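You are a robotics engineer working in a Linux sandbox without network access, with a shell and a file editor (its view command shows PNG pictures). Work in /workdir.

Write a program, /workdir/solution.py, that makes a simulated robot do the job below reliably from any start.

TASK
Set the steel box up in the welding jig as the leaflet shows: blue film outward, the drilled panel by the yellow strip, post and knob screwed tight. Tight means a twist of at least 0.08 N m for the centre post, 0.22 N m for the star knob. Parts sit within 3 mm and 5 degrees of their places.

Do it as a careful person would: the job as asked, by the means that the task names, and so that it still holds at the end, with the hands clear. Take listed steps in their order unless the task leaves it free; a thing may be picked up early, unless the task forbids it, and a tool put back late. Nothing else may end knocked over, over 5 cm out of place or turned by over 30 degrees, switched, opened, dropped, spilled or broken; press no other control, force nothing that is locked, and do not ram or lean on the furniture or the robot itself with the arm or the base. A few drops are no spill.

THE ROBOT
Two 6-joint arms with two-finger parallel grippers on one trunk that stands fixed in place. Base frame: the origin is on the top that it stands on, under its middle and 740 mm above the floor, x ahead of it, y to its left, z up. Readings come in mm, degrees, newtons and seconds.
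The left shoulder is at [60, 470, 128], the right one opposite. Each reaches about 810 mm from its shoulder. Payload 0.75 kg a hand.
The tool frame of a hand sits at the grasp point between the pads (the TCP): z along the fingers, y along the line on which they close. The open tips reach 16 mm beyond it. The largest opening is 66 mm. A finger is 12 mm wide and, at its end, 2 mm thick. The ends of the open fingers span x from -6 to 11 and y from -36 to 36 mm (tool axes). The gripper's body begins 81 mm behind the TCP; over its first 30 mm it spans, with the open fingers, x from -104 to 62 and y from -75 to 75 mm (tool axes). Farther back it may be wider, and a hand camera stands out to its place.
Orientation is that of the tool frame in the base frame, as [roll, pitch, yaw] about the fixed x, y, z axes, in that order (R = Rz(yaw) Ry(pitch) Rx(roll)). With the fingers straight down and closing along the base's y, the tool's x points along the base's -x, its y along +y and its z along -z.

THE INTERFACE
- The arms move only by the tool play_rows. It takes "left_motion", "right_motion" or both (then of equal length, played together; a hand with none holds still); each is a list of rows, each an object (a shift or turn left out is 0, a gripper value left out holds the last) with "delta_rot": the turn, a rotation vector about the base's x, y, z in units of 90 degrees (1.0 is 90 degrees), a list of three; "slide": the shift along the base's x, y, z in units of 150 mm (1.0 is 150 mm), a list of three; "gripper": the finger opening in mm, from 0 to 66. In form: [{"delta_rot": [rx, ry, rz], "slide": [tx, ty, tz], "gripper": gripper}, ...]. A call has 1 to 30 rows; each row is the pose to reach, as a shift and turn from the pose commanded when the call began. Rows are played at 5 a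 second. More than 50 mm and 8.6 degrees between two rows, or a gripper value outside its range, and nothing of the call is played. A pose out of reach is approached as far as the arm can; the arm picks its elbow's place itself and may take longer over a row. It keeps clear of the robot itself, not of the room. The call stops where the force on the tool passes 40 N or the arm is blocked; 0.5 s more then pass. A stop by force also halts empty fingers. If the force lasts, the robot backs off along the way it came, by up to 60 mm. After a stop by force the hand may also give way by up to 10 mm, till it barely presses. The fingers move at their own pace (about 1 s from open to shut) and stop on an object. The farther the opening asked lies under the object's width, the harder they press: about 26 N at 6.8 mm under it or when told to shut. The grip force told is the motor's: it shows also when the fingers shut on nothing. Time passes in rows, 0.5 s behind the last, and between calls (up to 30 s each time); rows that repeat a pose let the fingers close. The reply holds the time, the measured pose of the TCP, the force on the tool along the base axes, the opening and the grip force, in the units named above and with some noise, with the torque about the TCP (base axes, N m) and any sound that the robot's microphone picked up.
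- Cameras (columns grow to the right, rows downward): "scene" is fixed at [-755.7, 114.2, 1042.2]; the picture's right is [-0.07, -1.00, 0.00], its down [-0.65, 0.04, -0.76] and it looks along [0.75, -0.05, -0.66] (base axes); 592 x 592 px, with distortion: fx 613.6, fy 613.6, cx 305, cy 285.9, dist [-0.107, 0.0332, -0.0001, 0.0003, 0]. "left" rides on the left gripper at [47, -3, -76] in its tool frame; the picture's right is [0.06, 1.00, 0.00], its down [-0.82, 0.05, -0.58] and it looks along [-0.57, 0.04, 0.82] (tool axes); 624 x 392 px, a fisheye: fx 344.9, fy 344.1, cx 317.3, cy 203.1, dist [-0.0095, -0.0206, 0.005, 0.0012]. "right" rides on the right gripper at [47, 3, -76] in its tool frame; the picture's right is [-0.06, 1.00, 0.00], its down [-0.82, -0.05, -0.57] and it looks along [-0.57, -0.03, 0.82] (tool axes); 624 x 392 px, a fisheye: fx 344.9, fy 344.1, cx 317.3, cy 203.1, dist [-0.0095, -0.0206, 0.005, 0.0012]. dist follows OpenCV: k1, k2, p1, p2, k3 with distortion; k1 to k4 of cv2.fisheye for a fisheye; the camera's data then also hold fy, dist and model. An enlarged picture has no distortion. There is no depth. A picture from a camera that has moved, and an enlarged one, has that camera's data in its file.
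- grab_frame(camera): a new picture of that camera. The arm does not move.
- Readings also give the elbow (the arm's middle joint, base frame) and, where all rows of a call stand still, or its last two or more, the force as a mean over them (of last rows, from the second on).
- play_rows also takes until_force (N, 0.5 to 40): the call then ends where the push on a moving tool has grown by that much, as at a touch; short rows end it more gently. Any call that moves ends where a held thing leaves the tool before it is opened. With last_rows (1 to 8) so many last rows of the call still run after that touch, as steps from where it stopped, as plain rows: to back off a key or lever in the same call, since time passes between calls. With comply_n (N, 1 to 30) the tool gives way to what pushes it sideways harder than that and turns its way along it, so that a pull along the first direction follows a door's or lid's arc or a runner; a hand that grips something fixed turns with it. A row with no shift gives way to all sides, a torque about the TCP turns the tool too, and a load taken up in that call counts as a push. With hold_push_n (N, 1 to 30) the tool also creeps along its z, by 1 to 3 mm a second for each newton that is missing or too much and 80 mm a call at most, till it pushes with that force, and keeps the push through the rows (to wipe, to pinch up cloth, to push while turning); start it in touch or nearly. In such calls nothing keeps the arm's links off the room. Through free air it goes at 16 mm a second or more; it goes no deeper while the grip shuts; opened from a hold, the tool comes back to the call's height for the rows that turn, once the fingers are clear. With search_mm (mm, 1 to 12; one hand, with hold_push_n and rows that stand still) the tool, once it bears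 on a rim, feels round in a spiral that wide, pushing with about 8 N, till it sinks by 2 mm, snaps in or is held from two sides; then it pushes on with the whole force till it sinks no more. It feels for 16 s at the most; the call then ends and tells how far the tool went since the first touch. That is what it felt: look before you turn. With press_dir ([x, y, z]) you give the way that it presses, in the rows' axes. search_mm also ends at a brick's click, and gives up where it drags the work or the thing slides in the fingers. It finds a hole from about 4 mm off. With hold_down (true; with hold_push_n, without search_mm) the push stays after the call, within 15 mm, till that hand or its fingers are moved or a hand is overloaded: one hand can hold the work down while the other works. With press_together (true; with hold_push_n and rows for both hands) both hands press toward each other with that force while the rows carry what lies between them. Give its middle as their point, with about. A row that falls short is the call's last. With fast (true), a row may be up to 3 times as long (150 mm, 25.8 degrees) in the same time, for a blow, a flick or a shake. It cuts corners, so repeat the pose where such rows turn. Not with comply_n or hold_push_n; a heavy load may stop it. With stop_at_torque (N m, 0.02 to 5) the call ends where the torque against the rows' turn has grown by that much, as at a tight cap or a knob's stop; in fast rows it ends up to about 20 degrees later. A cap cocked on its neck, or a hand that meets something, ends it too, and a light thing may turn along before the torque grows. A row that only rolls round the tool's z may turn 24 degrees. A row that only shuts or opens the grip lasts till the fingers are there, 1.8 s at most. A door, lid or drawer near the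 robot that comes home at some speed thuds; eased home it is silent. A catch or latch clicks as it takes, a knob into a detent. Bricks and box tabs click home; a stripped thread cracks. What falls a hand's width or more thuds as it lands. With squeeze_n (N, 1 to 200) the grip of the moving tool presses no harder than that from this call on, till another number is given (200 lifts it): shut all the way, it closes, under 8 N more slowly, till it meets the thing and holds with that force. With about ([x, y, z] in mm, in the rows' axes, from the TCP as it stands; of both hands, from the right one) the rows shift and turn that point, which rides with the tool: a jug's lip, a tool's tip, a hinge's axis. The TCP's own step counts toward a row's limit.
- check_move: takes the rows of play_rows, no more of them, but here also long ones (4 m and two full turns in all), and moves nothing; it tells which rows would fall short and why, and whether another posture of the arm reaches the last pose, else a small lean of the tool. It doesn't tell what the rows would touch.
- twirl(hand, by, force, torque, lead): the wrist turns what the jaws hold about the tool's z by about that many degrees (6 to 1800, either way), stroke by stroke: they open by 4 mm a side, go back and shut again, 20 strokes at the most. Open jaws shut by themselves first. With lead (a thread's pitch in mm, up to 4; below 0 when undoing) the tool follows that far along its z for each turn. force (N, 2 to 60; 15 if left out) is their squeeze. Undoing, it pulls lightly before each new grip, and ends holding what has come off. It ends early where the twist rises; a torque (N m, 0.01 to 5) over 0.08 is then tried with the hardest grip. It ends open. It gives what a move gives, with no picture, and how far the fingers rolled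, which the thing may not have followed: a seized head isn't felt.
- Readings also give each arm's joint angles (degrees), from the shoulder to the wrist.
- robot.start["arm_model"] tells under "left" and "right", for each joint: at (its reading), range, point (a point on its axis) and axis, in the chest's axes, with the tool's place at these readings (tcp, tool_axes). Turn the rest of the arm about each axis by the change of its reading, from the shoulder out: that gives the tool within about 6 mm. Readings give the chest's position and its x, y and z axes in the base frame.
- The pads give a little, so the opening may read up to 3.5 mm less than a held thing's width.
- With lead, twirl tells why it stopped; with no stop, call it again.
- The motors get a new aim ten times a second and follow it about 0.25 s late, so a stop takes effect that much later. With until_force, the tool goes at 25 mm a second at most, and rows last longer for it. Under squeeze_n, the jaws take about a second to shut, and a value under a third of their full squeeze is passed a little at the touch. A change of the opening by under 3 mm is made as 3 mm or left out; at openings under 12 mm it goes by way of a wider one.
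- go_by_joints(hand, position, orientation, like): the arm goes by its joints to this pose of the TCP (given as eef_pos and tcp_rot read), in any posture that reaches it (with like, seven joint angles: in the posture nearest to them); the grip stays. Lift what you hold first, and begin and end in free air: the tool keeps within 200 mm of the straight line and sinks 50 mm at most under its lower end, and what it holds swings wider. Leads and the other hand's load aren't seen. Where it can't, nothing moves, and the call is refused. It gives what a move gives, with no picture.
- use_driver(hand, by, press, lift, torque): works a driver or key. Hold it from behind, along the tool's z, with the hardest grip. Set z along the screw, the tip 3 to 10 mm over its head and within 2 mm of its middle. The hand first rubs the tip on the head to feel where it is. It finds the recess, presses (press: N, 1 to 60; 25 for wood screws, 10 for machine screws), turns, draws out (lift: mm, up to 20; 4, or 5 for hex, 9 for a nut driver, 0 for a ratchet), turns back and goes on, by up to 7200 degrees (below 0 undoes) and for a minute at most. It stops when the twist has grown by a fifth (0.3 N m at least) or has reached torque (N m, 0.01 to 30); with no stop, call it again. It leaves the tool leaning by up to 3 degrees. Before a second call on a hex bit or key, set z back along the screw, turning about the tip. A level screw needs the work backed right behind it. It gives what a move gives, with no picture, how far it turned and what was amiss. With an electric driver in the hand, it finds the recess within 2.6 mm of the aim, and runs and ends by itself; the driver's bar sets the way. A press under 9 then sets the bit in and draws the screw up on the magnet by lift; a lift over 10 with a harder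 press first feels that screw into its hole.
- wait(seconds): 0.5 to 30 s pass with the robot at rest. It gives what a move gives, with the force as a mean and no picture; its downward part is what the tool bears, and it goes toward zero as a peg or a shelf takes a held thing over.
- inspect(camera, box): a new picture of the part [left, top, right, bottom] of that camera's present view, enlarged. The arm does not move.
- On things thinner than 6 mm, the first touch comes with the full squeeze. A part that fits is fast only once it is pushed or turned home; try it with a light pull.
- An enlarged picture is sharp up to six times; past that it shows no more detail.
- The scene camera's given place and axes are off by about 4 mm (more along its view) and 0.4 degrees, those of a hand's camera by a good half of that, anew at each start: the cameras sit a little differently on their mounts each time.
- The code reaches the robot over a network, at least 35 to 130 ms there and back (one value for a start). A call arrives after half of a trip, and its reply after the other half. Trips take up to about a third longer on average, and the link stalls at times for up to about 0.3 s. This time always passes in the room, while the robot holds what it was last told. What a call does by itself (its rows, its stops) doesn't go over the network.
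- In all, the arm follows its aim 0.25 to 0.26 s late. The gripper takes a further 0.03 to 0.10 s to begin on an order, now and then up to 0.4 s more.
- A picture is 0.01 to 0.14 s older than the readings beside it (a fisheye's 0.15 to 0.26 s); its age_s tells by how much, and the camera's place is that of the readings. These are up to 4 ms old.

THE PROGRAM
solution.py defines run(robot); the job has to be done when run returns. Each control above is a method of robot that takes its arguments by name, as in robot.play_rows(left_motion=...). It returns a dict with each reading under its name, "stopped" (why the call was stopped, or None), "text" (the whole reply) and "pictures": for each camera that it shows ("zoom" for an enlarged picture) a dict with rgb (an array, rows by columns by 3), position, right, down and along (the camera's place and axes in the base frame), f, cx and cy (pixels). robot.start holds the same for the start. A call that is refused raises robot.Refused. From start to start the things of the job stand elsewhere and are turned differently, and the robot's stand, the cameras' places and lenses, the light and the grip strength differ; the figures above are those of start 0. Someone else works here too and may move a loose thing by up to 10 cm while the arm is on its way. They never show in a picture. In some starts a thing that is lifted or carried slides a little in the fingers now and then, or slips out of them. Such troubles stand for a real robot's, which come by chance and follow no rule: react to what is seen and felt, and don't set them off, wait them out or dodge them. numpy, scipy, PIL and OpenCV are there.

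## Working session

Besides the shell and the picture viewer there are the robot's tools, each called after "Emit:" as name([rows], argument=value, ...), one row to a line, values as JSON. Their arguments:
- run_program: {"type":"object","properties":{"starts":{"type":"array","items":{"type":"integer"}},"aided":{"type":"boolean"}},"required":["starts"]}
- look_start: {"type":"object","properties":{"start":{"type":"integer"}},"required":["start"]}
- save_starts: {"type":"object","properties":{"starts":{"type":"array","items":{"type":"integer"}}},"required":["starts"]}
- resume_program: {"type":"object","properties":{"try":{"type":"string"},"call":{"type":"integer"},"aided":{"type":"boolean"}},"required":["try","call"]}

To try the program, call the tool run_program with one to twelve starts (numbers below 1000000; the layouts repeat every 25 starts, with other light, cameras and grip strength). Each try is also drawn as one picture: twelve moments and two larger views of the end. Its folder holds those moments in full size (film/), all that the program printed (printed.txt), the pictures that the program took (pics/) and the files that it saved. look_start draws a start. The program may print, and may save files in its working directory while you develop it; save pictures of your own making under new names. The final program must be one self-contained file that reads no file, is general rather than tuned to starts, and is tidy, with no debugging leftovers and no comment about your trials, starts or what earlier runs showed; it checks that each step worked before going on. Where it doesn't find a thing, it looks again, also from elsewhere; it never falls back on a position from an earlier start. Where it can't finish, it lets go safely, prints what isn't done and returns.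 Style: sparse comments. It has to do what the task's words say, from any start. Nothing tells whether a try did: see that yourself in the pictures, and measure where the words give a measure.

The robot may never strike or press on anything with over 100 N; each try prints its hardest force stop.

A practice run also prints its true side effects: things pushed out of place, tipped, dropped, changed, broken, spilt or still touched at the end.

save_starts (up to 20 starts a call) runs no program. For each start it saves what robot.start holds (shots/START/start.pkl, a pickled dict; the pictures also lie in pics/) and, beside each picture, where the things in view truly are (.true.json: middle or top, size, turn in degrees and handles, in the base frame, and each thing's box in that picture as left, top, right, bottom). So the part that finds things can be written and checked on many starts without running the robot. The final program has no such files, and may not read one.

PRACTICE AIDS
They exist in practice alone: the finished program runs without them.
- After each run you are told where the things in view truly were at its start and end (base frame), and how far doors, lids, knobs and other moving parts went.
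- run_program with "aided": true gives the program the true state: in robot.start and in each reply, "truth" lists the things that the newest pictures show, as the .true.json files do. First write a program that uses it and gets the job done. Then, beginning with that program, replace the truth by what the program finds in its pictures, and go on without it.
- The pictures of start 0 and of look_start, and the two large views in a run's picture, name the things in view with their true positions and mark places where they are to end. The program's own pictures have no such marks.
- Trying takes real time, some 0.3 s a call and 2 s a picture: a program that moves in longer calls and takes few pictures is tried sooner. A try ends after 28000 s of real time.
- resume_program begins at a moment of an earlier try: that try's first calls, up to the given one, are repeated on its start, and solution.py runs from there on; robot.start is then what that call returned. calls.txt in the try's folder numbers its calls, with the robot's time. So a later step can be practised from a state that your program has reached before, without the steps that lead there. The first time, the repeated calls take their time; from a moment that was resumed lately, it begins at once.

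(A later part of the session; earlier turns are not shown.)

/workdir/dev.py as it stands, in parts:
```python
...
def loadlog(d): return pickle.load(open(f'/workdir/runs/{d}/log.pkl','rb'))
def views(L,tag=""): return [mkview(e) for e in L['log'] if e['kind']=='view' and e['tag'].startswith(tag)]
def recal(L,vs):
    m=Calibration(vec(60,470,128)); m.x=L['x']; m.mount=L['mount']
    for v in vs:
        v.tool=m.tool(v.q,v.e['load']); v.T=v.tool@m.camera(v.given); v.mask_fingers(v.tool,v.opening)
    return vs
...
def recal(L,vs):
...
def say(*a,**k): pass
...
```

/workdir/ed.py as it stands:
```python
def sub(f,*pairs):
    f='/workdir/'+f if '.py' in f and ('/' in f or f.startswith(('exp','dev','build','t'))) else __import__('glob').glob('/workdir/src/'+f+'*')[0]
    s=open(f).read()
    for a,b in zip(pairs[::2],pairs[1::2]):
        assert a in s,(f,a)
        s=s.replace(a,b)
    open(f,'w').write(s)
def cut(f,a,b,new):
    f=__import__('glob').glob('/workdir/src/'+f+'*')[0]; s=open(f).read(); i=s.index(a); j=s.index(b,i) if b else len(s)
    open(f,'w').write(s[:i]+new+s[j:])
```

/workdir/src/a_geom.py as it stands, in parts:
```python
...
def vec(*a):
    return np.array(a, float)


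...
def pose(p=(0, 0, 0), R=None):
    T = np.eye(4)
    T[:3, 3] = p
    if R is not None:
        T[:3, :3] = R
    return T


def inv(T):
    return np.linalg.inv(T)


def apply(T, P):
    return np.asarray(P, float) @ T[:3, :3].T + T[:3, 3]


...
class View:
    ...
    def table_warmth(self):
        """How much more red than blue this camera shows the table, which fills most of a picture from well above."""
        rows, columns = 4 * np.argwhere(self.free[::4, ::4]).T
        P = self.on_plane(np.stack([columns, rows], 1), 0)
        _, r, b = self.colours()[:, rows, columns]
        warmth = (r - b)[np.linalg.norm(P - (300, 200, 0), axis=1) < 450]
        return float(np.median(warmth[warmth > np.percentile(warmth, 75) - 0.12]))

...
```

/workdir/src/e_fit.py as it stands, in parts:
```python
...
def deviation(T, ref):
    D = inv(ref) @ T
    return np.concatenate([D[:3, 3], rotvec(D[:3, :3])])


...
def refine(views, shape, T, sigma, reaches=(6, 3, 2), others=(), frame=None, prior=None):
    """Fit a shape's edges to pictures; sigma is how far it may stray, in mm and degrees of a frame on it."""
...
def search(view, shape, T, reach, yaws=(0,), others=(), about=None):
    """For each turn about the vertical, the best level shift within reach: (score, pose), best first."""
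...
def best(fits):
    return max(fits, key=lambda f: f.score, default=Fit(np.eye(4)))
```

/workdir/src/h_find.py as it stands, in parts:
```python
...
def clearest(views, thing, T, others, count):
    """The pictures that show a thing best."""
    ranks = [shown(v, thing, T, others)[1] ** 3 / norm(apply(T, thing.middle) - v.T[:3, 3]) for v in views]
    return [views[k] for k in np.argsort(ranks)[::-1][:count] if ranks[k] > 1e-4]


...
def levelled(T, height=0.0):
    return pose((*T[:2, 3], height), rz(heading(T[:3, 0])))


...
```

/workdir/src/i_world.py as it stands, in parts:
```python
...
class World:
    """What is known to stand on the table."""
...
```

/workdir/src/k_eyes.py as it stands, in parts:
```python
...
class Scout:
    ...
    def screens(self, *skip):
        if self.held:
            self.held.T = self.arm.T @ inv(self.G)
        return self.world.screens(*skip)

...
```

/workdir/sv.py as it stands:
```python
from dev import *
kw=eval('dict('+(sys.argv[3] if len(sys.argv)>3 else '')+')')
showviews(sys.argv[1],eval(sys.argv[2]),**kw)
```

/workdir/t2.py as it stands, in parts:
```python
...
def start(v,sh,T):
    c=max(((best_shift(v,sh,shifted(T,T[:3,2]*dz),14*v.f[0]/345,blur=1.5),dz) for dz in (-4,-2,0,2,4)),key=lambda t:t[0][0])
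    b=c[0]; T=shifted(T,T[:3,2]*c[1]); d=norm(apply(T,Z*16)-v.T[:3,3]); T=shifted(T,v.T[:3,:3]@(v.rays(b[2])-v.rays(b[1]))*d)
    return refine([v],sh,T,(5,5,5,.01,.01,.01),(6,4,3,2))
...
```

```bash
cd /workdir; cat src/h_find.py
```

```text
COLOURS = {
    "yellow": lambda l, r, b: (l > 0.3) & (r < 0.03) & (b < -0.34),
    "red": lambda l, r, b: r > 0.5,
    "ochre": lambda l, r, b: (l > -0.5) & (l < 0.6) & (r > 0.01) & (r < 0.3) & (b < -0.32),
    "tan": lambda l, r, b: (l > 0.15) & (r > -0.04) & (r < 0.15) & (b < -0.08) & (b > -0.32),
    "blue": lambda l, r, b: (r < -0.25) & (b > 0.26),
    "white": lambda l, r, b: (l > 0.42) & (r < -0.07) & (b > 0.03),
    "black": lambda l, r, b: (l < 0.2) & (r < -0.06) & (r > -0.25) & (b > 0.05),
    "grey": lambda l, r, b: (r < -0.07) & (r > -0.22) & (b > 0.07),
    "cool": lambda l, r, b: (r < -0.05) & (b > 0.03),
}
LOOSE = (10, 10, 10, 3, 3, 3)


def blobs(view, colour, level, least, others=()):
    """Patches of a colour that cover at least so many mm2, as their points on a level; largest first."""
    eye = view.T[:3, 3]
    mask = COLOURS[colour](*view.tint) & view.free
    P = view.on_plane(np.argwhere(mask)[:, ::-1], level)
    mask[mask] = (np.abs(P).max(1) < 900) & ~screened(P, eye, others, 3)
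    _, labels, stats, _ = cv2.connectedComponentsWithStats(mask.astype(np.uint8))
    found = []
    for k in np.flatnonzero(stats[1:, 4] >= 12) + 1:
        P = view.on_plane(np.argwhere(labels == k)[:, ::-1], level)
        area = float((np.linalg.norm(eye - P, axis=1) ** 3).sum() / (eye[2] - level) / view.f[0] ** 2)
        if area > least:
            found.append((area, P))
    return sorted(found, key=lambda f: -f[0])


def long_axis(P):
    return np.linalg.eigh(np.cov(P[:, :2].T))[1][:, 1]


def find_jig(view, jig):
    """The jig's pose in a picture from afar, by its yellow strip; or None."""
    tries = []
    for _, P in blobs(view, "yellow", FEET + PLATE, 300)[:3]:
        for flip in (0, 180):
            R = rz(heading(long_axis(P)) + flip)
            for along in (-60, 0, 60):
                T = pose(P.mean(0) + R @ vec(along, 96, -PLATE), R)
                tries += search(view, jig, T, 35, (-4, -2, 0, 2, 4))[:1]
    fit = best(refine([view], jig, T, (20, 20, 6, 0.4, 0.4, 5), (4, 3, 2)) for T in likeliest(tries, 4))
    return fit.T if fit.share > 0.5 and fit.count > 200 else None


def find_fingertips(view, opening):
    """How far the fingertips lie from where the camera's given place puts them."""
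    tips = make_fingertips(opening)
    view.free[:] = True
    fits = []
    for depth in (-6, -2, 2, 6):
        T = view.tool @ pose(Z * depth)
        _, start, end = best_shift(view, tips, T, view.f[0] / 10, blur=2.7)
        T = pose(swing(view, T, start, end)[:3, 3], T[:3, :3])
        fits.append(refine([view], tips, T, (5, 5, 5, 0.01, 0.01, 0.01), (6, 4, 3, 2)))
    return best(fits)


def find_leaflet(views, leaflet, centre):
    """The leaflet's stand, as a white slope above the table that faces the work."""
    x, s = (a.ravel() for a in np.meshgrid(np.linspace(-200, 200, 9), (0.04, 0.3, 0.6, 0.95)))
    face = np.stack([x, 150 * s - 97, 260 * s + 2], 1)
    beside = np.vstack([face[:9] * (1, 1, 0) - Y * 15, face[[0, 8, 9, 17]] * (1.15, 1, 1)])
    maps = []
    for view in views:
        l, r, b = view.tint
        white = np.where(view.free, ((l > 0.3) & (r < -0.05) & (b > 0.02)) - 0.5, 0).astype(np.float32)
        white[[0, -1]] = white[:, [0, -1]] = 0
        maps.append(cv2.GaussianBlur(white, (0, 0), 2))

    def scores(tries):
        c, s = np.cos(np.radians(tries[:, 2:])), np.sin(np.radians(tries[:, 2:]))
        x, y, z = np.vstack([face, beside]).T
        P = np.stack([tries[:, :1] + c * x - s * y, tries[:, 1:2] + s * x + c * y, 0 * c + z], -1)
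        white = sum(sample(m, view.project(P)) for m, view in zip(maps, views))
        return white[:, :len(face)].mean(1) - white[:, len(face):].mean(1) + 0.5 * white[:, :9].mean(1)

    tries = np.array([(*(centre + rz(a) @ X * r)[:2], a - 90 + turn) for r in range(220, 520, 20)
                      for a in range(-180, 180, 4) for turn in range(-30, 31, 10)])
    for size in (12, 6, 3):
        top = tries[np.argsort(-scores(tries))[:6]]
        steps = np.stack(np.meshgrid(*[np.arange(-2, 3)] * 3), -1).reshape(-1, 3) * (size, size, size / 4)
        tries = (top[:, None] + steps).reshape(-1, 3)
    x, y, yaw = tries[scores(tries).argmax()]
    return refine(views, leaflet, pose((x, y, 0), rz(yaw)), (10, 10, 1, 0.2, 0.2, 3), (6, 4, 3))


def shown(view, thing, T, others):
    """The pixels of a thing's skin that nothing else hides, and their share of the whole."""
    P = apply(T, thing.skin)
    uv = view.project(P)
    keep = view.inside(uv, 2) & ((P - view.T[:3, 3]) @ view.T[:3, 2] > 5)
    uv = uv[keep].round().astype(int)
    uv = uv[view.free[uv[:, 1], uv[:, 0]] & ~screened(P[keep], view.T[:3, 3], others, -1)]
    return uv, len(uv) / len(P)


def coloured(view, thing, T, others, colour=None):
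    """How much of a thing's place in the picture has a colour, by default its own."""
    centre = apply(T, thing.middle)
    uv, _ = shown(view, thing, pose(centre, 0.85 * np.eye(3)) @ pose(-centre) @ T, others)
    return float(COLOURS[colour or thing.colour](*view.tint[:, uv[:, 1], uv[:, 0]]).mean()) if len(uv) else 0.0


def polish(view, thing, T, others, sigma=None):
    """Fit a thing that lies about as supposed."""
    scale = view.f[0] / norm(T[:3, 3] - view.T[:3, 3])
    reaches = (12, 8, 5, 3, 2) if scale > 2.5 else (6, 4, 3, 2) if scale > 1.2 else (3, 3, 2)
    sigma = sigma or (8, 8, 1.5 if thing.radius > 30 or scale > 1.9 else 0.12, 0.3, 0.3, 9)
    fit = refine([view], thing.shape, T, sigma, reaches, others, pose(apply(T, thing.middle)))
    if thing.reversible and fit.T[2, 2] < 0:
        fit.T = fit.T @ pose(2 * thing.middle, OVERTURNED)
    return fit


def to_ground(view, thing, T, levels):
    """The shift along the line of sight that puts a thing on the nearest level."""
    ray, low = apply(T, thing.middle) - view.T[:3, 3], thing.lowest(T)
    return ray * min((level - low for level in levels), key=abs) / min(ray[2], -1)


def grounded(view, thing, fit, levels, others):
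    """One picture tells the distance of a small thing badly; but it lies on a level, and not inside another thing."""
    shift = to_ground(view, thing, fit.T, levels)
    if thing.radius < 30:
        fit.score -= fit.count * min(0.5, (shift[2] / 20) ** 2)
        steep = unit(apply(fit.T, thing.middle) - view.T[:3, 3])[2] ** 2
        fit.T = shifted(fit.T, shift * steep / (steep + 0.3) * (abs(shift[2]) < 10))
        P = apply(fit.T, thing.skin)
        fit.score -= fit.count * min(0.4, screened(P, P + 0.01, others, -2).mean())
    return fit


def polish_propped(view, thing, T, others, levels):
    """Fit a thing that may be tilted."""
    fit = resting = polish(view, thing, T, others, (8, 8, 5, 9, 9, 9))
    for _ in range(2):
        T = shifted(resting.T, to_ground(view, thing, resting.T, levels))
        resting = polish(view, thing, T, others, (8, 8, 0.2, 4, 4, 4))
    fit = resting if resting.score > fit.score - 0.12 * fit.count else fit
    # A slight tilt of a small thing is more often a trick of the picture, the more so where its side is dark.
    if thing.radius < 30 and abs(thing.askew(fit.T)) < (24 if thing.colour == "black" else 12):
        righting = rot(unit(np.cross(fit.T[:3, 2], Z)) * thing.askew(fit.T))
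        fit = polish(view, thing, turned(fit.T, righting, apply(fit.T, thing.middle)), others)
    return grounded(view, thing, fit, levels, others)


def polish_standing(view, panel, others):
    """Fit a panel in a slot, where it may have come to lean."""
    def leaning(turn):
        T = panel.T @ pose(R=rot(X * turn))
        return refine([view], panel.shape, T, (1.5, 0.7, 0.1, 1, 0.05, 0.7), (6, 4, 3, 2), others)

    fit = leaning(0)
    other = best(leaning(turn) for turn in (-2, 2, -4, 4, -6, 6) if fit.share < 0.85)
    return other if other.share > fit.share + 0.1 else fit


def fit_at(view, thing, spot, reach, levels, others):
    """The best fit of a thing that lies in any of its ways near the line of sight to a spot."""
    eye = view.T[:3, 3]
    fits = []
    for R, period in thing.rests:
        tries = []
        for level in levels:
            height = apply(thing.lying(R, spot, level), thing.middle)[2]
            centre = eye + (spot - eye) * (height - eye[2]) / (spot[2] - eye[2])
            yaws = np.arange(0, period, min(12, 280 / thing.radius))
            tries += search(view, thing.shape, thing.lying(R, centre, level), reach, yaws, others, centre)[:2]
        fits += [grounded(view, thing, polish(view, thing, T, others), levels, others) for _, T in tries]
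        if best(fits).share > 0.88 and len(fits) <= 2 * len(levels) and thing.radius > 30:
            break
    T = best(fits).T
    if thing.radius < 30 and abs(T[2, 2]) < 0.7:
        # Seen along its axis, it looks much the same from either end.
        middle = apply(T, outline(view, thing.shape, T)[0].mean(0))
        turns = (polish(view, thing, turned(T, rz(yaw), middle), others) for yaw in (168, 180, 192))
        fits += [grounded(view, thing, fit, levels, others) for fit in turns]
    large = thing.radius * view.f[0] / norm(spot - eye) > 25

    def try_propped(starts):
        fit = best(fits)
        for T in starts:
            propped = polish_propped(view, thing, T, others, levels)
            if propped.score > fit.score + 0.15 * fit.count and (thing.radius > 30 or propped.share > fit.share + 0.06):
                fits.append(propped)

    if isinstance(thing, Part) and 0.3 < best(fits).share < (0.88 if large else 0.6):
        tilts = [0 * Z] + [rz(a) @ X * 330 / thing.radius for a in range(0, 360, 60)]
        try_propped([shifted(turned(start.T, rot(tilt), apply(start.T, thing.middle)), unit(eye - spot) * 4)
                     for start in sorted(fits, key=lambda f: -f.score)[:2] for tilt in tilts])
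    if isinstance(thing, Part) and large and thing.radius < 70 and 0.3 < best(fits).share < 0.8:
        try_propped(tumbled(view, thing, apply(best(fits).T, thing.middle), max(levels), others))
    return best(fits)


def fit_near(views, part, T, others):
    """Fit a part that should have this pose; a looser fit has to match clearly better."""
    lobed = part.period == 60
    if lobed:
        T = max(search(views[0], part.shape, T, 0.5, range(0, 60, 5), others), key=lambda f: f[0], default=(0, T))[1]

    def fitted(rise, sigma):
        start = shifted(T, Z * rise)
        return refine(views, part.shape, start, sigma, (6, 4, 3, 2), others, pose(apply(start, part.middle)))

    fit = fitted(0, (0.4, 0.4, 0.3, 0.2, 0.2, 5 if lobed else 0.4))
    loose = [fitted(rise, (1.5, 1.5, 3, 1.5, 1.5, 3)) for rise in (0, 4, -3)]
    loose = best(f for f in loose if f.T[2, 3] > T[2, 3] - 5)
    say('check', part.name, len(views), fit.share, fit.count, deviation(fit.T, T), 'loose', loose.share, loose.count, deviation(loose.T, T))  #dev
    return loose if loose.score > fit.score + 0.15 * loose.count else fit


def fit_anew(view, thing, levels, others):
    """The best fit of a thing where it is supposed to be, or at a patch of its colour beside that place."""
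    spots = [P.mean(0) for _, P in blobs(view, thing.colour, thing.centre[2], 0.3 * thing.radius ** 2, others)]
    beside = [spot for spot in spots if 5 < norm(spot - thing.centre) < 2 * thing.radius][:1]
    return best([fit_at(view, thing, thing.centre, 8, levels, others)]
                + [fit_at(view, thing, spot, 0.3 * thing.radius, levels, others) for spot in beside])


def tumbled(view, thing, spot, level, others):
    """The likeliest poses of a part that may have fallen any way up."""
    eye, tries = view.T[:3, 3], []
    for tilt in range(0, 181, 20):
        for spin in np.arange(0, thing.period, 20 / max(0.01, math.sin(math.radians(tilt)))):
            R = rot(X * tilt) @ rz(spin)
            height = apply(thing.lying(R, spot, level), thing.middle)[2]
            centre = eye + (spot - eye) * (height - eye[2]) / (spot[2] - eye[2])
            tries += search(view, thing.shape, thing.lying(R, centre, level), 12, range(0, 360, 15), others, centre)[:1]
    return likeliest(tries, 12)


def find_things(views, thing, world, count=1):
    """Poses of things of one kind, from patches of their colour that nothing known explains."""
    others = world.screens(thing)
    masks = world.screens(thing, world.board)
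    size = np.prod(np.sort(np.ptp(thing.skin, axis=0))[1:])
    patches = []
    tops = [0.0] + [top for _, top in world.tops(thing)] * (thing.last is not None)
    for view, top in itertools.product(views, tops):
        for area, P in blobs(view, thing.colour, top + thing.middle[2], 0.15 * size, masks):
            spot = P.mean(0)
            T = thing.lying(thing.rests[0][0], spot, top)
            near = spot[0] > -170 and norm(spot[:2] - world.shoulder[:2]) < 880
            if near and area < 3.5 * size and top in [0] + world.levels(spot, thing):
                whole = shown(view, thing, T, others)[1] * min(1.0, area / size + 0.4)
                patches.append((whole ** 3 / norm(spot - view.T[:3, 3]), view, spot))
    found, tried = [], []
    twins = [t.centre for t in world.known(thing) if t.name == thing.name]
    for _, view, spot in sorted(patches, key=lambda p: -p[0])[:12 * count]:
        taken = [apply(f.T, thing.middle) for f in found if f.share > 0.8]
        if sum(norm(spot - s) < 25 for s in tried) < 2 and all(norm((spot - s)[:2]) > thing.radius for s in taken):
            tried.append(spot)
            fit = fit_at(view, thing, spot, 0.3 * thing.radius, world.levels(spot, thing), others)
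            fit.share *= min(1.0, 0.4 + shown(view, thing, fit.T, others)[1])
            new = all(norm(apply(fit.T, thing.middle) - centre) > 0.5 * thing.radius for centre in twins)
            doubts = (abs(thing.askew(fit.T)) > 8) + sum(norm(spot - place) < thing.radius for place in thing.not_at)
            sure = fit.share > 0.55 + 0.1 * min(2, doubts) and fit.count > 40
            if new and sure and coloured(view, thing, fit.T, others) > 0.4:
                found.append(fit)
            if sum(f.share > 0.8 for f in found) == count:
                break
    poses = []
    for fit in sorted(found, key=lambda f: -f.share):
        if all(norm(apply(fit.T, thing.middle) - apply(T, thing.middle)) > thing.radius for T in poses):
            poses.append(fit.T)
    return poses[:count]


def clearest(views, thing, T, others, count):
    """The pictures that show a thing best."""
    ranks = [shown(v, thing, T, others)[1] ** 3 / norm(apply(T, thing.middle) - v.T[:3, 3]) for v in views]
    return [views[k] for k in np.argsort(ranks)[::-1][:count] if ranks[k] > 1e-4]


def find_on_peg(views, post, world):
    others, options = world.screens(post), []
    for side in (-75, 75):
        T = pose(apply(world.board.T, (side, 0, 12)))
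        fits = [polish(view, post, U, others) for view in clearest(views, post, T, others, 3)
                for _, U in search(view, post.shape, T, 6, others=others)]
        options += [(np.mean([f.share for f in fits]), best(fits))] if fits else []
    fit = max(options, key=lambda o: o[0], default=(0, best([])))[1]
    return fit.T if fit.share > 0.55 else None


def find_on_jig(views, post, world):
    """The post standing or lying on the plate, from which its colour does not set it off."""
    others, jig, tries = world.screens(post), world.jig, []
    for view in clearest(views, jig, jig.T, [], 1):
        for (R, period), x, y in itertools.product(post.rests, range(-100, 101, 40), range(-80, 81, 40)):
            T = post.lying(R, apply(jig.T, (x, y, 0)), FEET + PLATE)
            tries += search(view, post.shape, T, 22, range(0, period, 5), others, apply(T, post.middle))[:1]
        tries = [(score, T) for score, T in tries if coloured(view, post, T, others) > 0.7]
    fit = best(refine(clearest(views, post, T, others, 3), post.shape, T, (5, 5, 0.3, 0.3, 0.3, 5), (5, 4, 3, 2),
                      others, pose(apply(T, post.middle))) for T in likeliest(tries, 12))
    return fit.T if fit.share > 0.54 and fit.count > 150 else None


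def levelled(T, height=0.0):
    return pose((*T[:2, 3], height), rz(heading(T[:3, 0])))


def find_rack(views, world):
    """The rack, by the blue panels that stand in it."""
    others = world.screens(world.rack, *world.panels)
    row = make_rack()
    for x in RACK_SLOTS:
        row.boxes.append((vec(x - 1, -50, 10), vec(x + 1, 50, 80)))
        for side in (1, -1):
            for z, face in ((80, Z), (72.5, X * side)):
                row.line((x + side, -42, z), (x + side, 42, z), face)
    patches, fits = [], []
    for view in views:
        found = [P for area, P in blobs(view, "blue", 50, 500, others)
                 if area < 40000 and norm(P.mean(0) - world.shoulder) < 700]
        groups = [np.vstack([Q for Q in found if norm(Q.mean(0) - P.mean(0)) < 170]) for P in found]
        patches += [(view, max(groups, key=len))] if groups else []
    for view, P in sorted(patches, key=lambda p: -len(p[1]))[:3]:
        for _, T in search(view, row, pose(P.mean(0) * (1, 1, 0)), 50, range(0, 180, 4), others)[:2]:
            fits += [refine([view], row, T @ pose(X * step), (8, 8, 0.1, 0.02, 0.02, 4), (4, 3, 2), others)
                     for step in (-46, 0, 46)]
    return levelled(best(fits).T) if best(fits).share > 0.5 else None


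def find_fallen(views, panel, world):
    """The pose of a panel that may have come down anyhow, on the rack or near its last place; or None."""
    others, fits = world.screens(panel, world.rack), []

    def fitted(T):
        fit = refine(near, panel.shape, T, (10, 10, 10, 8, 8, 8), (8, 6, 4, 3, 2), others, T @ pose(panel.middle))
        taken = any(abs(fit.T[:3, 1] @ p.T[:3, 1]) > 0.99 and norm(apply(fit.T, panel.middle) - p.centre) < 13
                    for p in world.panels if p is not panel and p.T is not None)
        return Fit(fit.T) if taken else fit

    for place in (world.rack.T @ pose(R=rz(90)), levelled(panel.last)):
        near, tries = clearest(views, panel, place, [], 3), []
        for view, tilt, flip in itertools.product(near[:2], range(-90, 90, 15), (0, 180)):
            T = panel.lying(place[:3, :3] @ rz(flip) @ rot(X * tilt), place[:3, 3], 28 if abs(tilt) > 50 else 18)
            tries += search(view, panel.shape, T, 80, range(-44, 45, 4), others, apply(T, panel.middle))[:2]
        fit = best(fitted(T) for _, T in tries if max(coloured(v, panel, T, others, "cool") for v in near) > 0.6)
        for _ in range(2 * (fit.share > 0.5)):
            fit = best(fitted(fit.T @ pose((x, 0, z))) for x in (0, -7, 7) for z in (0, -5, 5))
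        fits.append(fit)
        if fit.share > 0.85 and fit.count > 300:
            break
    fit = best(fits)
    say('fallen', panel.name, fit.share, fit.count, apply(fit.T, panel.middle), fit.T[:3, 1])  #dev
    return fit.T if fit.share > 0.76 and fit.count > 200 else None


def sort_panels(views, panels, world):
    """Which panel stands in which slot of the rack, and which way its film faces."""
    slots = [world.rack.T @ slot for slot in world.free_slots()]
    scores = np.zeros((len(slots), len(panels), 2))
    for i, slot in enumerate(slots):
        others = world.screens(*panels) + [(world.short[0].shape, T) for T in slots if T is not slot]
        for view in clearest(views, world.plain, slot, others, 5):
            for j, k in np.ndindex(len(panels), 2):
                T = slot @ pose(R=rz(180 * k))
                fit = refine([view], panels[j].shape, T, (2, 2, 1, 0.3, 0.3, 0.5), (3, 2), others)
                facing = unit(view.T[:3, 3] - T[:3, 3]) @ T[:3, 1]
                scores[i, j, k] += max(fit.score, -100) + 600 * facing * (coloured(view, panels[j], T, others) - 0.2)
    for i, j in zip(*linear_sum_assignment(-scores.max(2))):
        if scores[i, j].max() > 100:
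            panels[j].T, panels[j].base = slots[i] @ pose(R=rz(180 * scores[i, j].argmax())), world.rack
```

```bash
cd /workdir; python3 sv.py 077_start238 "[11,12,13,14,15,16,17,18,19]" "size=420,cols=3"
```

```text
(no output)
```

View /tmp/a.png

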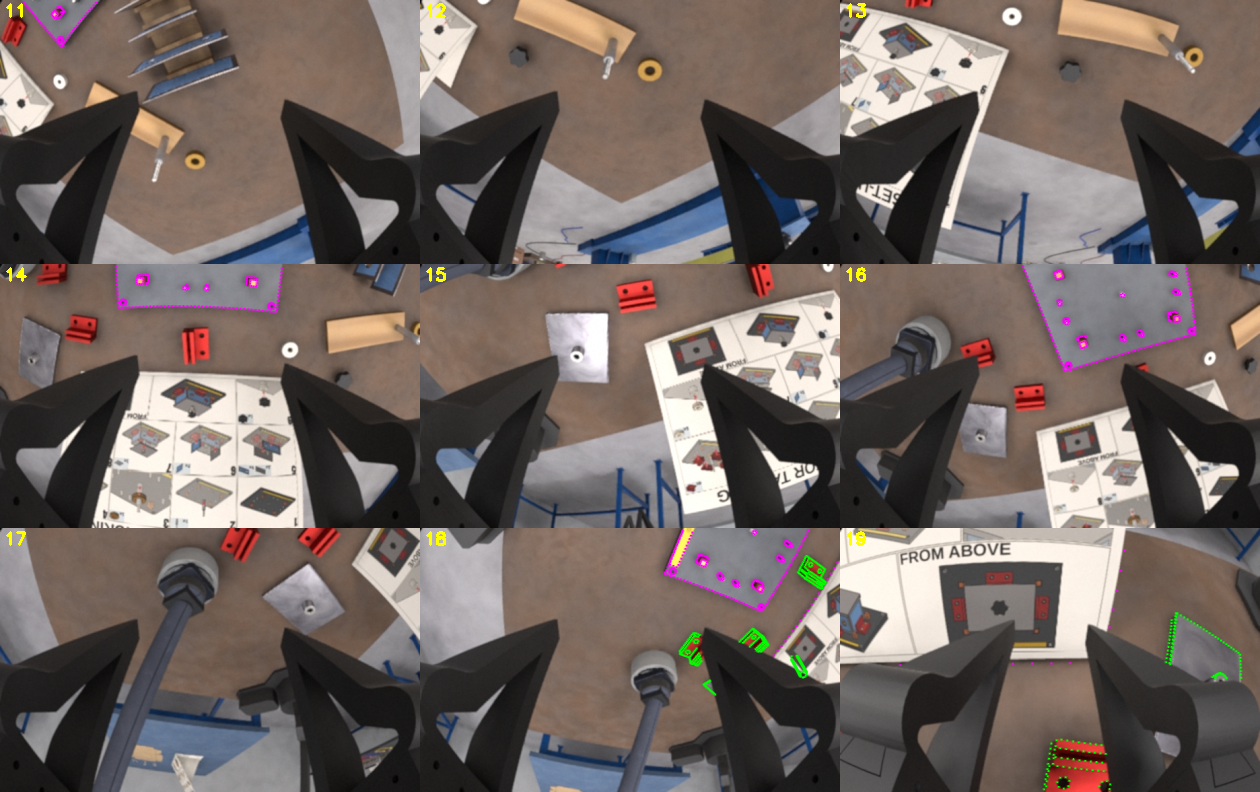

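```bash
cd /workdir; sed -n 1,288p src/k_eyes.py
```

```text
def aimed(point, distance, R, given):
    """The tool's pose with these axes at which a point shows clear of the fingers."""
    sight = R @ rot(Y * -15) @ Z
    return pose(point - distance * sight - R @ given[:3, 3], R)


class Scout:
    """Moves the arm about and keeps the knowledge of the table up to date."""

    HIGH = 305.0
    TOUR = ((5, 400), (0, 600), (-22, 600), (-45, 470), (-72, 580), (-68, 380), (-95, 520), (-92, 270))

    def __init__(self, robot, side, world=None):
        self.robot = robot
        self.arm = Arm(robot, side)
        self.world = world or World(self.arm.shoulder)
        self.held, self.G = None, None

    def balls(self, opening=None):
        """The hand with its load; on the way nothing may pass between the fingers either."""
        balls = np.vstack([hand_points(max(self.arm.opening, opening or 0)), BETWEEN])
        if self.held:
            balls = np.vstack([balls, with_radius(apply(inv(self.G), self.held.skin), 0)])
        return balls

    def go(self, T, grip=None, beyond=()):
        """Go to a pose by a free way; False if there is none, or the robot would not go on beyond it."""
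        arm = self.arm
        way = route(arm, self.world.obstacles(self.held), arm.q, arm.joints(T), self.balls(grip))
        say('no way' if way is None else 'go %d' % len(way))  #dev
        if way is None or not arm.allows(way + [arm.joints(U) for U in beyond]):
            return False
        arm.sweep(way, grip)
        return True

    def screens(self, *skip):
        if self.held:
            self.held.T = self.arm.T @ inv(self.G)
        return self.world.screens(*skip)

    def stand_aside(self):
        """Take the hand up and turn the arm to point straight ahead, out of the other one's way."""
        arm = self.arm
        if abs(arm.q[0]) > 20:
            w = (arm.read[:3, 3] - arm.shoulder) * (1, 1, 0)
            q = backward(shifted(arm.read, unit(w) * min(0, 380 - norm(w)) + Z * (330 - arm.read[2, 3])), arm.shoulder)
            arm.sweep([q, q * (0, 1, 1, 1, 1, 0)])

    def park(self):
        if not self.go(pose(self.arm.afield(0, 330) + Z * self.HIGH, downward(0))):
            self.stand_aside()

    def overhead(self, point, yaw, tilt=0.0, toward=0.0):
        """The pose above everything from which a point of the table shows; None where the arm cannot take it."""
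        arm = self.arm
        R = downward(yaw, tilt, toward)
        T = aimed(point, 0, R, arm.lens.given)
        sight = R @ rot(Y * -15) @ Z
        T = shifted(T, sight * (self.HIGH - T[2, 3]) / sight[2])
        if arm.slack(arm.model.joints(T, 0)) > 3 and self.world.obstacles().around(T, self.balls()) > 20:
            return T
        return None

    def view_from_above(self, point, turn=0):
        bearing, mirror = heading(point - self.arm.shoulder), self.arm.mirror
        for tilt in (0, 10, 20, 30, 40):
            for side in (0, -30, -60, 180) if tilt else (0,):
                T = self.overhead(point, bearing + turn + side % -180 * mirror, tilt, bearing + side * mirror)
                if T is not None and self.go(T, 66):
                    return [self.arm.look()]
        return []

    def tour(self, turn=0):
        views = []
        for bearing, distance in self.TOUR:
            views += self.view_from_above(self.arm.afield(bearing, distance), turn)
        return views

    def fit_stack(self, view, base, start, sigma, reaches):
        """Fit the jig or the rack, together with the parts in it."""
        return refine([view], self.world.group(base), start, sigma, reaches, self.screens(*self.world.stack(base)))

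    def get_bearings(self):
        """Find the jig, calibrate the hand by it, and look for everything else on the table."""
        arm, jig = self.arm, self.world.jig
        arm.fix_aim()
        arm.sweep([arm.joints(raised(arm.T, self.HIGH, arm.shoulder))], 66)
        self.scene = View(self.robot.grab_frame(camera="scene")["pictures"]["scene"])
        seen = find_jig(self.scene, jig.shape)
        arm.look()
        jig.T = levelled(self.seek_jig() if seen is None else seen, FEET)
        views = self.calibrate()
        for view in self.tour():
            self.learn(view, 24)
            views.append(view)
        for view in views:
            view.tool = arm.model.tool(view.q, 0)
            view.T = view.tool @ arm.model.camera(view.given)
        self.world.trunk.T = np.eye(4) if seen is None else jig.T @ inv(seen)
        self.scene.T = self.world.trunk.T @ self.scene.T
        self.take_stock(views)

    def seek_jig(self):
        for turn, bearing in itertools.product((0, 70), (-45, -15, -75)):
            for view in self.view_from_above(self.arm.afield(bearing, 300), turn):
                T = find_jig(view, self.world.jig.shape)
                if T is not None:
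                    return T
        raise Trouble("the jig is not to be found")

    def calibrate(self):
        """Learn from sights of the jig and of the fingertips how the hand and its camera truly stand."""
        arm, jig = self.arm, self.world.jig
        arm.fix_aim()
        arm.look()
        arm.model.origin = jig.T
        out, views = heading(jig.centre - arm.shoulder), []
        for yaw, tilt, toward in ((0, 0, 0), (80, 0, 0), (160, 15, 0), (90, 20, 90), (0, 20, -60),
                                  (-80, 15, 0), (-160, 0, 0), (-90, 20, -90), (0, 20, 0)):
            tilts = [rz(toward) @ X * tilt + X * more for more in (0, 10, 20, 30, 40, 50)]
            poses = (self.overhead(jig.T[:3, 3], out + yaw, norm(t), out + heading(t)) for t in tilts)
            if not any(T is not None and self.go(T, 66) for T in poses):
                continue
            if not arm.model.mount.any():
                arm.grip(35)
                close = arm.look(apply(arm.T, Z * TIPS), 40)
                tips = find_fingertips(close, arm.opening)
                arm.model.mount -= deviation(tips.T, close.tool)[:3] * (tips.share > 0.8)
                arm.grip(66)
            views.append(arm.look())
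            self.learn(views[-1], 70 if len(arm.model.sights) < 3 else 24)
        if not arm.model.ready:
            raise Trouble("the hand's camera does not show the jig and the fingers well enough")
        arm.warmth = float(np.median([view.table_warmth() for view in views]))
        for view in views:
            view.warmth = arm.warmth
        return views

    def learn(self, view, reach):
        """Fit the jig to a picture in which it may lie so many pixels off, and correct the arm's model by it."""
        w, jig, tries = self.world, self.world.jig, []
        for yaw in np.arange(-(reach // 20), reach // 20 + 1) * 2.0:
            T = turned(jig.T, rz(yaw))
            score, start, end = best_shift(view, w.group(jig), T, reach, self.screens(*w.stack(jig)), 2.7)
            tries.append((score, swing(view, T, start, end)))
        fit = best(self.fit_stack(view, jig, T, LOOSE, (6, 6, 4, 3, 2)) for T in likeliest(tries, 2))
        say('learn', round(fit.share, 2), fit.count)  #dev
        if fit.share > 0.66 and fit.count > 150:
            self.arm.model.learn(view.q, 0, view, fit)
            w.rebase(self.arm.model.jig())

    def take_stock(self, views):
        """Find in these pictures whatever has no known place."""
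        w = self.world
        if w.leaflet.T is None:
            w.leaflet.T = levelled(find_leaflet(views, w.leaflet.shape, w.jig.centre).T)
        if w.rack.T is None:
            w.rack.T = find_rack(views, w)
        panels = [p for p in w.panels if p.T is None]
        if panels and w.rack.T is not None:
            strayed = [p for p in panels if p.last is not None]
            if strayed:
                self.follow_rack(clearest(views, w.rack, w.rack.T, [], 3))
            sort_panels(views, panels, w)
            for panel in strayed:
                T = find_fallen(views, panel, w)
                if T is None:
                    continue
                off = 99 * Z if panel.T is None else apply(inv(panel.T) @ T, panel.middle) - panel.middle
                panel.fallen = abs(T[2, 1]) > 0.15 or (np.abs(off) > (15, 5, 12)).any()
                panel.T, panel.base = (T, None) if panel.fallen else (panel.T @ pose(X * off[0]), w.rack)
        for group in ([w.board], w.blocks, [w.post], [w.ring], [w.cover], [w.washer], [w.knob]):
            if group == [w.post] and w.post.T is None and w.board.T is not None:
                w.post.T = find_on_peg(views, w.post, w)
            if group == [w.post] and w.post.T is None and w.post.last is not None:
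                w.post.T = find_on_jig(views, w.post, w)
            lost = [t for t in group if t.T is None]
            if lost:
                for thing, T in zip(lost, find_things(views, lost[0], w, len(lost))):
                    thing.T = T
                    say('found', thing)  #dev
        w.ground += [t.centre[:2] for t in w.known()]

    def views_round(self, point):
        return [view for turn in (0, 80, -80) for view in self.view_from_above(point * (1, 1, 0), turn)]

    def seek(self, part):
        """Look for a part round its last place, then everywhere."""
        if part.last is not None:
            self.take_stock(self.views_round(part.last[:3, 3]))
        for turn in (0, 70):
            if part.T is None:
                self.take_stock(self.tour(turn) + self.view_from_above(self.world.jig.centre, turn))
                part.not_at = []
        if part.T is None:
            raise Trouble("the %s is not to be found" % part.name)

    def look_closely(self, part, turn):
        """Review a part from as near as the arm and its neighbours allow."""
        arm, bearing = self.arm, heading(part.centre - self.arm.shoulder)
        for side, distance, tilt, yaw in itertools.product((0, -45, 45), (160, 220), (0, 15, 30, 45), (turn, 0)):
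            T = aimed(part.centre, distance, downward(bearing + side + yaw, tilt, bearing + side), arm.lens.given)
            hidden = screened(apply(part.T, part.skin), apply(T, arm.lens.given[:3, 3]), self.screens(part), -1).mean()
            if ((hidden < 0.3 or part.base) and arm.slack(arm.model.joints(T, 0)) > 2
                    and self.world.obstacles().around(T, self.balls(66)) > 20 and self.go(T, 66)):
                self.review(arm.look(), part)
                return

    def follow_rack(self, views, reach=110, yaws=range(-30, 31, 3)):
        """Find the rack again near its last place; False if it does not show there."""
        w = self.world
        others = self.screens(*w.stack(w.rack))
        fit = best(self.fit_stack(view, w.rack, T, (5, 5, 1, 0.2, 0.2, 3), (8, 6, 4, 3, 2)) for view in views
                   for T in [w.rack.T] + likeliest(search(view, w.group(w.rack), w.rack.T, reach, yaws, others), 2))
        say('rack', round(fit.share, 2), fit.count, deviation(fit.T, w.rack.T))  #dev
        if fit.share > 0.55:
            w.move(w.rack, fit.T)
        return fit.share > 0.55

    def review(self, view, part):
        """Bring a part and its neighbours up to date from a close picture; False if the part is not there."""
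        w = self.world
        if part.fallen:
            self.follow_rack([view], 10, (0,))
        elif part.base is w.rack and not self.follow_rack([view], 10, (0,)):
            self.follow_rack(self.views_round(w.rack.centre))
            return False
        gone = []
        for thing in [part] + w.known(part, w.trunk, w.jig, w.rack):
            others = self.screens(thing)
            visible = shown(view, thing, thing.T, others)[1]
            beside = norm(thing.centre - part.centre) <= thing.radius + 150
            if thing is not part and (thing.base or not beside or visible < 0.3):
                continue
            if thing.fallen:
                fit = polish(view, thing, thing.T, others, (4, 4, 1, 1, 1, 2))
            elif thing in w.panels:
                fit = polish_standing(view, thing, others)
            else:
                levels = w.levels(thing.centre, thing)
                if thing in w.parts and abs(thing.askew(thing.T)) > 3:
                    fit = polish_propped(view, thing, thing.T, others, levels)
                else:
                    shift = to_ground(view, thing, thing.T, levels)
                    fit = polish(view, thing, shifted(thing.T, shift * (norm(shift) < 6)), others)
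                    fit = grounded(view, thing, fit, levels, others)
                if thing is part and (fit.share < 0.85 or part in (w.ring, w.washer, w.knob)):
                    fresh = fit_anew(view, part, levels, others)
                    fit = fresh if fresh.score > fit.score + 0.08 * fit.count else fit
            say('review', thing, round(fit.share, 2), fit.count, deviation(fit.T, thing.T))  #dev
            least = 0.46 if thing in (w.post, w.knob) else 0.62
            if fit.share > least and (thing is part or gap(fit.T, thing.T)[0] < 20):
                thing.T = fit.T if thing in w.parts else levelled(fit.T, fit.T[2, 3])
            elif thing is part or thing is not w.leaflet and fit.share < 0.25 and visible > 0.45:
                gone.append(thing)
        for thing in gone:
            thing.not_at.append(thing.centre)
            w.lose(thing)
        if gone and part not in w.panels:
            self.take_stock([view])
        return part not in gone

    def anchor(self, view):
        """Refit the jig to a picture, which takes up what the arm's model misses in this posture."""
        jig, start = self.world.jig, self.arm.model.jig()
        fit = self.fit_stack(view, jig, start, (0.7, 0.7, 0.7, 0.1, 0.1, 0.2), (5, 4, 3, 2))
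        say('anchor', round(fit.share, 2), fit.count, deviation(fit.T, start))  #dev
        if fit.share > 0.6 and fit.count > 80 and gap(fit.T, start)[0] < 3.5:
            self.world.move(jig, fit.T)

    def from_afar(self, part):
        """An enlarged picture of the jig from the fixed camera, if it shows enough of it and of a part."""
        jig = self.world.jig
        c = self.scene.project(jig.centre + Z * 45)
        half = 150 * self.scene.f[0] / norm(jig.centre - self.scene.T[:3, 3])
        c = np.clip(c, half, vec(self.scene.w, self.scene.h) - half - 1)
        box = [int(v) for v in (*(c - half), *(c + half))]
        view = View(self.robot.inspect(camera="scene", box=box)["pictures"]["zoom"])
        view.T = self.world.trunk.T @ view.T
        view.screens = [(make_hand(self.arm.opening), self.arm.T)]
        fit = self.fit_stack(view, jig, jig.T, (3, 3, 3, 0.2, 0.2, 0.2), (8, 6, 4, 3, 2))
        view.T = jig.T @ inv(fit.T) @ view.T
        keep(view, 'afar')  #dev
        say('afar', round(fit.share, 2), fit.count, deviation(fit.T, jig.T))  #dev
        return [view] if fit.share > 0.5 and len(outline(view, part.shape, part.T, self.screens(part))[0]) > 20 else []
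```

```bash
cd /workdir; cat > t109.py <<'E'
import glob,re,numpy as np
out=[]
for f in sorted(glob.glob('runs/0[5-7]*_start*/say.txt')):
    t=open(f).read()
    b=re.search(r'found peg board\((\S+?),(\S+?),(\S+) t\S+ y(\S+)\)',t)
    p=re.search(r'plan centre post\((\S+?),(\S+?),(\S+) t(\S+)',t)
    lost=re.search(r'lost \[(.*)\]',t)
    if not b or not p:
        if lost: print(f,'no board' if not b else 'no post', lost[1])
        continue
    a=np.radians(float(b[4])); d=np.array([float(p[1])-float(b[1]),float(p[2])-float(b[2])])
    along=abs(d@[np.cos(a),np.sin(a)])-75; lat=d@[-np.sin(a),np.cos(a)]
    out.append(along)
    if abs(along)>5 or abs(lat)>5 or (lost and lost[1]): print(f,round(along),round(lat),p[3],p[4],lost and lost[1], 'general' if 'found centre post' in t[:p.start()] else '')
print(len(out),np.percentile(np.abs(out),[50,90,95]))
E
python3 t109.py; sed -n 1,60p dev.py | head -80; cat sv.py
```

```text
runs/051_start128/say.txt 30 0 68.8 0  general
runs/052_start133/say.txt -7 4 67.7 0  
runs/077_start238/say.txt 493 31 56.0 160  general
101 [0.62749987 2.1195398  3.77152536]
import glob,json,pickle,sys,os
from PIL import Image
for _f in sorted(glob.glob('/workdir/src/[a-y]_*.py')): exec(compile(open(_f).read(),_f,'exec'))
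np.set_printoptions(precision=2,suppress=True,linewidth=200)
def loadpic(f):
    d=json.load(open(f.replace('.png','.json'))); d['rgb']=np.array(Image.open(f).convert('RGB')); return d
def save(f,im): Image.fromarray(im).save(f)
def draw(view,items,scale=1,others=()):
    im=cv2.resize(view.rgb,None,fx=scale,fy=scale,interpolation=cv2.INTER_CUBIC)
    cs,_=cv2.findContours((~view.free).astype(np.uint8),cv2.RETR_LIST,cv2.CHAIN_APPROX_SIMPLE)
    cv2.drawContours(im,[(c*scale).astype(np.int32) for c in cs],-1,(0,120,255),1)
    for it in items:
        sh,T=it[:2]; col=it[2] if len(it)>2 else (0,255,0)
        _,uv,n=outline(view,sh,T,others)
        for u in uv:
            x,y=np.round((u+0.5)*scale-0.5).astype(int); im[max(y,0):y+1+(scale>1),max(x,0):x+1+(scale>1)]=col
    return im
def grid(ims,cols,f):
    h=max(i.shape[0] for i in ims);w=max(i.shape[1] for i in ims); rows=(len(ims)+cols-1)//cols
    W=np.zeros((h*rows,w*cols,3),np.uint8)
    for k,i in enumerate(ims): W[h*(k//cols):h*(k//cols)+i.shape[0],w*(k%cols):w*(k%cols)+i.shape[1]]=i
    save(f,W)
def bundle(build,p,obs,free,iters=4,reach=2.5,sigma=(20,20,20,5,5,5),damp=2.0):
    p=dict(p)
    for it in range(iters):
        sh=build(p); alt=[build({**p,k:p[k]+1e-3}) for k in free]
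        H=np.eye(len(free))*damp; g=np.zeros(len(free)); shares=[]
        for o in obs:
            v,T=o[:2]; oth=o[2] if len(o)>2 else ()
            f=refine([v],sh,T,sigma,(3,2),oth); T=o[1]=f.T; shares.append(f.share)
            P,uv,n=outline(v,sh,T,oth)
            if len(P)<10: continue
            off,st=edge_offsets(v,uv,n,reach)
            w=np.clip((st-v.grain)/(3*v.grain),0,1)*np.maximum(1-(off/(reach*1.1))**2,0)**2; k=w.argmax(1); i=np.arange(len(P)); w=w[i,k]; off=off[i,k]
            sl=np.stack([((v.project(apply(T,P+0.05*e))-uv)*n).sum(1)/0.05 for e in np.eye(3)],1); Jp=np.hstack([sl,np.cross(P,sl)*np.pi/180])
            cols=[]
            for a in alt:
                P2,uv2,_=outline(v,a,T,oth)
                if len(P2)!=len(P) or np.abs(P2-P).max()>0.05:
                    j=((P[:,None]-P2[None])**2).sum(2).argmin(1); ok=np.abs(P2[j]-P).max(1)<0.05
                    cols.append(((uv2[j]-uv)*n).sum(1)/1e-3*ok)
                else: cols.append(((uv2-uv)*n).sum(1)/1e-3)
            Jk=np.stack(cols,1); A=Jp.T@(Jp*w[:,None])+np.diag(1/np.square(sigma)); B=Jp.T@(Jk*w[:,None]); Ai=np.linalg.inv(A)
            H+=Jk.T@(Jk*w[:,None])-B.T@Ai@B; g+=Jk.T@(w*off)-B.T@Ai@(Jp.T@(w*off))
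        d=np.linalg.solve(H,g)
        for k,x in zip(free,d): p[k]+=x
        print(it,round(np.mean(shares),3),{k:round(float(p[k]),2) for k in free})
    return p
def qof(r,side='left'):
    j=r[side+'_joint angles']; g=-1 if side=='left' else 1
    return vec(g*j[0],j[1]+CRANK,j[3]-CRANK,g*j[4],j[5],g*j[6])
def mkview(e):
    T=e['T']; v=View(dict(rgb=cv2.imdecode(e['rgb'],1),position=T[:3,3],right=T[:3,0],down=T[:3,1],along=T[:3,2],f=e['f'][0],fy=e['f'][1],cx=e['c'][0],cy=e['c'][1],dist=e['dist'],model='fisheye' if e['fisheye'] else ''))
    v.q,v.tool,v.given,v.opening,v.tag,v.t,v.e=e['q'],e['tool'],e['given'],e['opening'],e['tag'],e['t'],e; v.mask_fingers(v.tool,v.opening+1.2*(e['load']>0)); return v
def loadlog(d): return pickle.load(open(f'/workdir/runs/{d}/log.pkl','rb'))
def views(L,tag=""): return [mkview(e) for e in L['log'] if e['kind']=='view' and e['tag'].startswith(tag)]
def recal(L,vs):
    m=Calibration(vec(60,470,128)); m.x=L['x']; m.mount=L['mount']
    for v in vs:
        v.tool=m.tool(v.q,v.e['load']); v.T=v.tool@m.camera(v.given); v.mask_fingers(v.tool,v.opening)
from dev import *
kw=eval('dict('+(sys.argv[3] if len(sys.argv)>3 else '')+')')
showviews(sys.argv[1],eval(sys.argv[2]),**kw)
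```

```bash
cd /workdir; python3 - <<'E'
from ed import *
sub('h_find', '''def find_on_peg(views, post, world):''', '''def slid_home(views, board, world):
    """A board of which one picture showed the long sides only, shifted to where others show its ends."""
    others = world.screens(board)
    near = clearest(views, board, board.T, others, 5)
    fit = best(refine(near, board.shape, board.T @ pose(X * step), (6, 3, 0.3, 0.1, 0.1, 2), (5, 4, 3, 2), others)
               for step in range(-60, 61, 12))
    return levelled(fit.T)


def find_on_peg(views, post, world):''')
E
cat > t110.py <<'E'
from dev import *
import re,time
for d in sys.argv[1:]:
    L=loadlog(d); vs=views(L,'calib'); recal(L,vs)
    wm=float(np.median([v.table_warmth() for v in vs[1:10]]))
    vs=[v for v in vs[1:] if v.fisheye]
    for v in vs: v.warmth=wm
    w=World(vec(60,470,128))
    e=[e for e in L['log'] if e['kind']=='view' and e['tag']=='calib'][-1]
    for t,T in zip([w.jig,w.leaflet,w.rack,w.board]+w.parts,e['after']): t.T=T
    for p in w.parts:
        if p in w.panels: p.base=w.rack
        else: p.T=None
    t0=time.time(); T=slid_home(vs,w.board,w); t1=time.time()-t0
    old=w.board.T; w.board.T=T
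    P=find_on_peg(vs,w.post,w)
    print(d,'shift',deviation(T,old),'post',None if P is None else apply(inv(T),P[:3,3]),'%.1fs'%t1)
E
python3 t110.py 077_start238 051_start128 052_start133 077_start239 077_start240 077_start241 077_start242 077_start243 077_start244 077_start245 077_start246 077_start247 2>&1 | tail -15; grep -n "def refine" -A45 src/e_fit.py | head -80; grep -n "class Fit" -A16 src/e_fit.py
```

```text
077_start238 shift [-37.78  -0.03   0.34   0.23   0.01   0.08] post [74.1   0.13 11.01] 0.5s
051_start128 shift [28.61  0.43  0.37  0.08  0.    0.19] post [75.45 -0.73 11.21] 0.7s
052_start133 shift [-15.76  -0.36   1.6    0.1   -0.05   0.12] post [75.68  0.54 10.87] 0.7s
077_start239 shift [-0.4   0.04  0.71  0.13 -0.    0.07] post [76.81 -0.73 10.02] 0.6s
077_start240 shift [ 0.19  0.2   1.59  0.09  0.08 -0.02] post [72.16  0.45 11.62] 0.6s
077_start241 shift [-0.42  0.69  0.11 -0.03 -0.02 -0.08] post [75.49 -0.88 11.66] 0.7s
077_start242 shift [-0.3  -0.1   1.45 -0.07 -0.03 -0.06] post [74.45 -0.76 10.8 ] 0.7s
077_start243 shift [ 0.13 -0.49  0.29  0.18  0.09  0.02] post [74.14  2.45 12.53] 0.5s
077_start244 shift [ 0.67  0.15  0.82  0.09 -0.01 -0.03] post [74.29  0.27 11.33] 0.7s
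077_start245 shift [ 0.65 -0.05  0.42  0.12 -0.01 -0.08] post [78.58 -1.17  9.03] 0.5s
077_start246 shift [ 0.77 -0.29  0.07  0.21 -0.05  0.1 ] post [75.16 -0.55 11.01] 0.5s
077_start247 shift [-0.23 -0.25  1.42 -0.   -0.01 -0.03] post [74.51 -1.06 10.92] 0.7s
82:def refine(views, shape, T, sigma, reaches=(6, 3, 2), others=(), frame=None, prior=None):
83-    """Fit a shape's edges to pictures; sigma is how far it may stray, in mm and degrees of a frame on it."""
84-    prior = T if prior is None else prior
85-    F = np.eye(4) if frame is None else inv(prior) @ frame
86-    A = np.kron(np.eye(2), F[:3, :3].T)
87-    A[:3, 3:] = F[:3, :3].T @ np.radians(np.cross(np.eye(3), F[:3, 3])).T
88-    stiff = A.T @ np.diag(1 / np.square(np.array(sigma, float))) @ A
89-    stiff[5, 5] += 1e4 * shape.round
90-    fit = Fit(T)
91-    for reach in reaches:
92-        found = []
93-        for view in views:
94-            P, uv, normals = outline(view, shape, T, others)
95-            if len(P):
96-                found.append((view, P, uv, normals) + edge_offsets(view, uv, normals, reach))
97-        if sum(len(f[1]) for f in found) < 8:
98-            return Fit(T)
99-        for width in (1.0, 0.7, 0.5, 0.4):
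100-            width = max(1.1, width * reach)
101-            info, pull, good, total = np.zeros((6, 6)), np.zeros(6), 0, 0
102-            for view, P, uv, normals, offsets, strength in found:
103-                now = view.project(apply(T, P))
104-                slope = np.stack([((view.project(apply(T, P + 0.05 * e)) - now) * normals).sum(1) / 0.05
105-                                  for e in np.eye(3)], 1)
106-                J = np.hstack([slope, np.cross(P, slope) * np.pi / 180])
107-                miss = offsets - ((now - uv) * normals).sum(1)[:, None]
108-                trust = np.clip((strength - view.grain) / (3 * view.grain), 0, 1)
109-                weight = trust * np.maximum(1 - (miss / (1.5 * width)) ** 2, 0) ** 2
110-                pick = np.arange(len(P)), weight.argmax(1)
111-                w, miss = weight[pick], miss[pick]
112-                info += J.T @ (J * w[:, None])
113-                pull += J.T @ (w * miss)
114-                near = max(1.1, 0.3 * view.f[0] / norm(T[:3, 3] - view.T[:3, 3]))
115-                good += int(((w > 0.1) & (np.abs(miss) < near)).sum())
116-                total += len(P)
117-            T = nudged(T, np.linalg.solve(info + stiff, pull - stiff @ deviation(T, prior)))
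118-            fit = Fit(T, good / total, good, info)
119-    return fit
120-
121-
122-def edge_scores(view, uv, normals, blur):
123-    """How well the picture's edges run along the given ones; the last but one axis is averaged."""
124-    t = sample(view.tensor(blur), uv)
125-    nx, ny = normals[..., 0], normals[..., 1]
126-    return (t[..., 0] * (nx * nx - ny * ny) + t[..., 1] * 2 * nx * ny).mean(-1)
127-
75:class Fit:
76-    def __init__(self, T, share=0.0, count=0, info=None):
77-        self.T, self.share, self.count = T, share, count
78-        self.info = np.zeros((6, 6)) if info is None else info
79-        self.score = count * (2 - 1 / share) if share else -1e6
80-
81-
82-def refine(views, shape, T, sigma, reaches=(6, 3, 2), others=(), frame=None, prior=None):
83-    """Fit a shape's edges to pictures; sigma is how far it may stray, in mm and degrees of a frame on it."""
84-    prior = T if prior is None else prior
85-    F = np.eye(4) if frame is None else inv(prior) @ frame
86-    A = np.kron(np.eye(2), F[:3, :3].T)
87-    A[:3, 3:] = F[:3, :3].T @ np.radians(np.cross(np.eye(3), F[:3, 3])).T
88-    stiff = A.T @ np.diag(1 / np.square(np.array(sigma, float))) @ A
89-    stiff[5, 5] += 1e4 * shape.round
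90-    fit = Fit(T)
91-    for reach in reaches:
```

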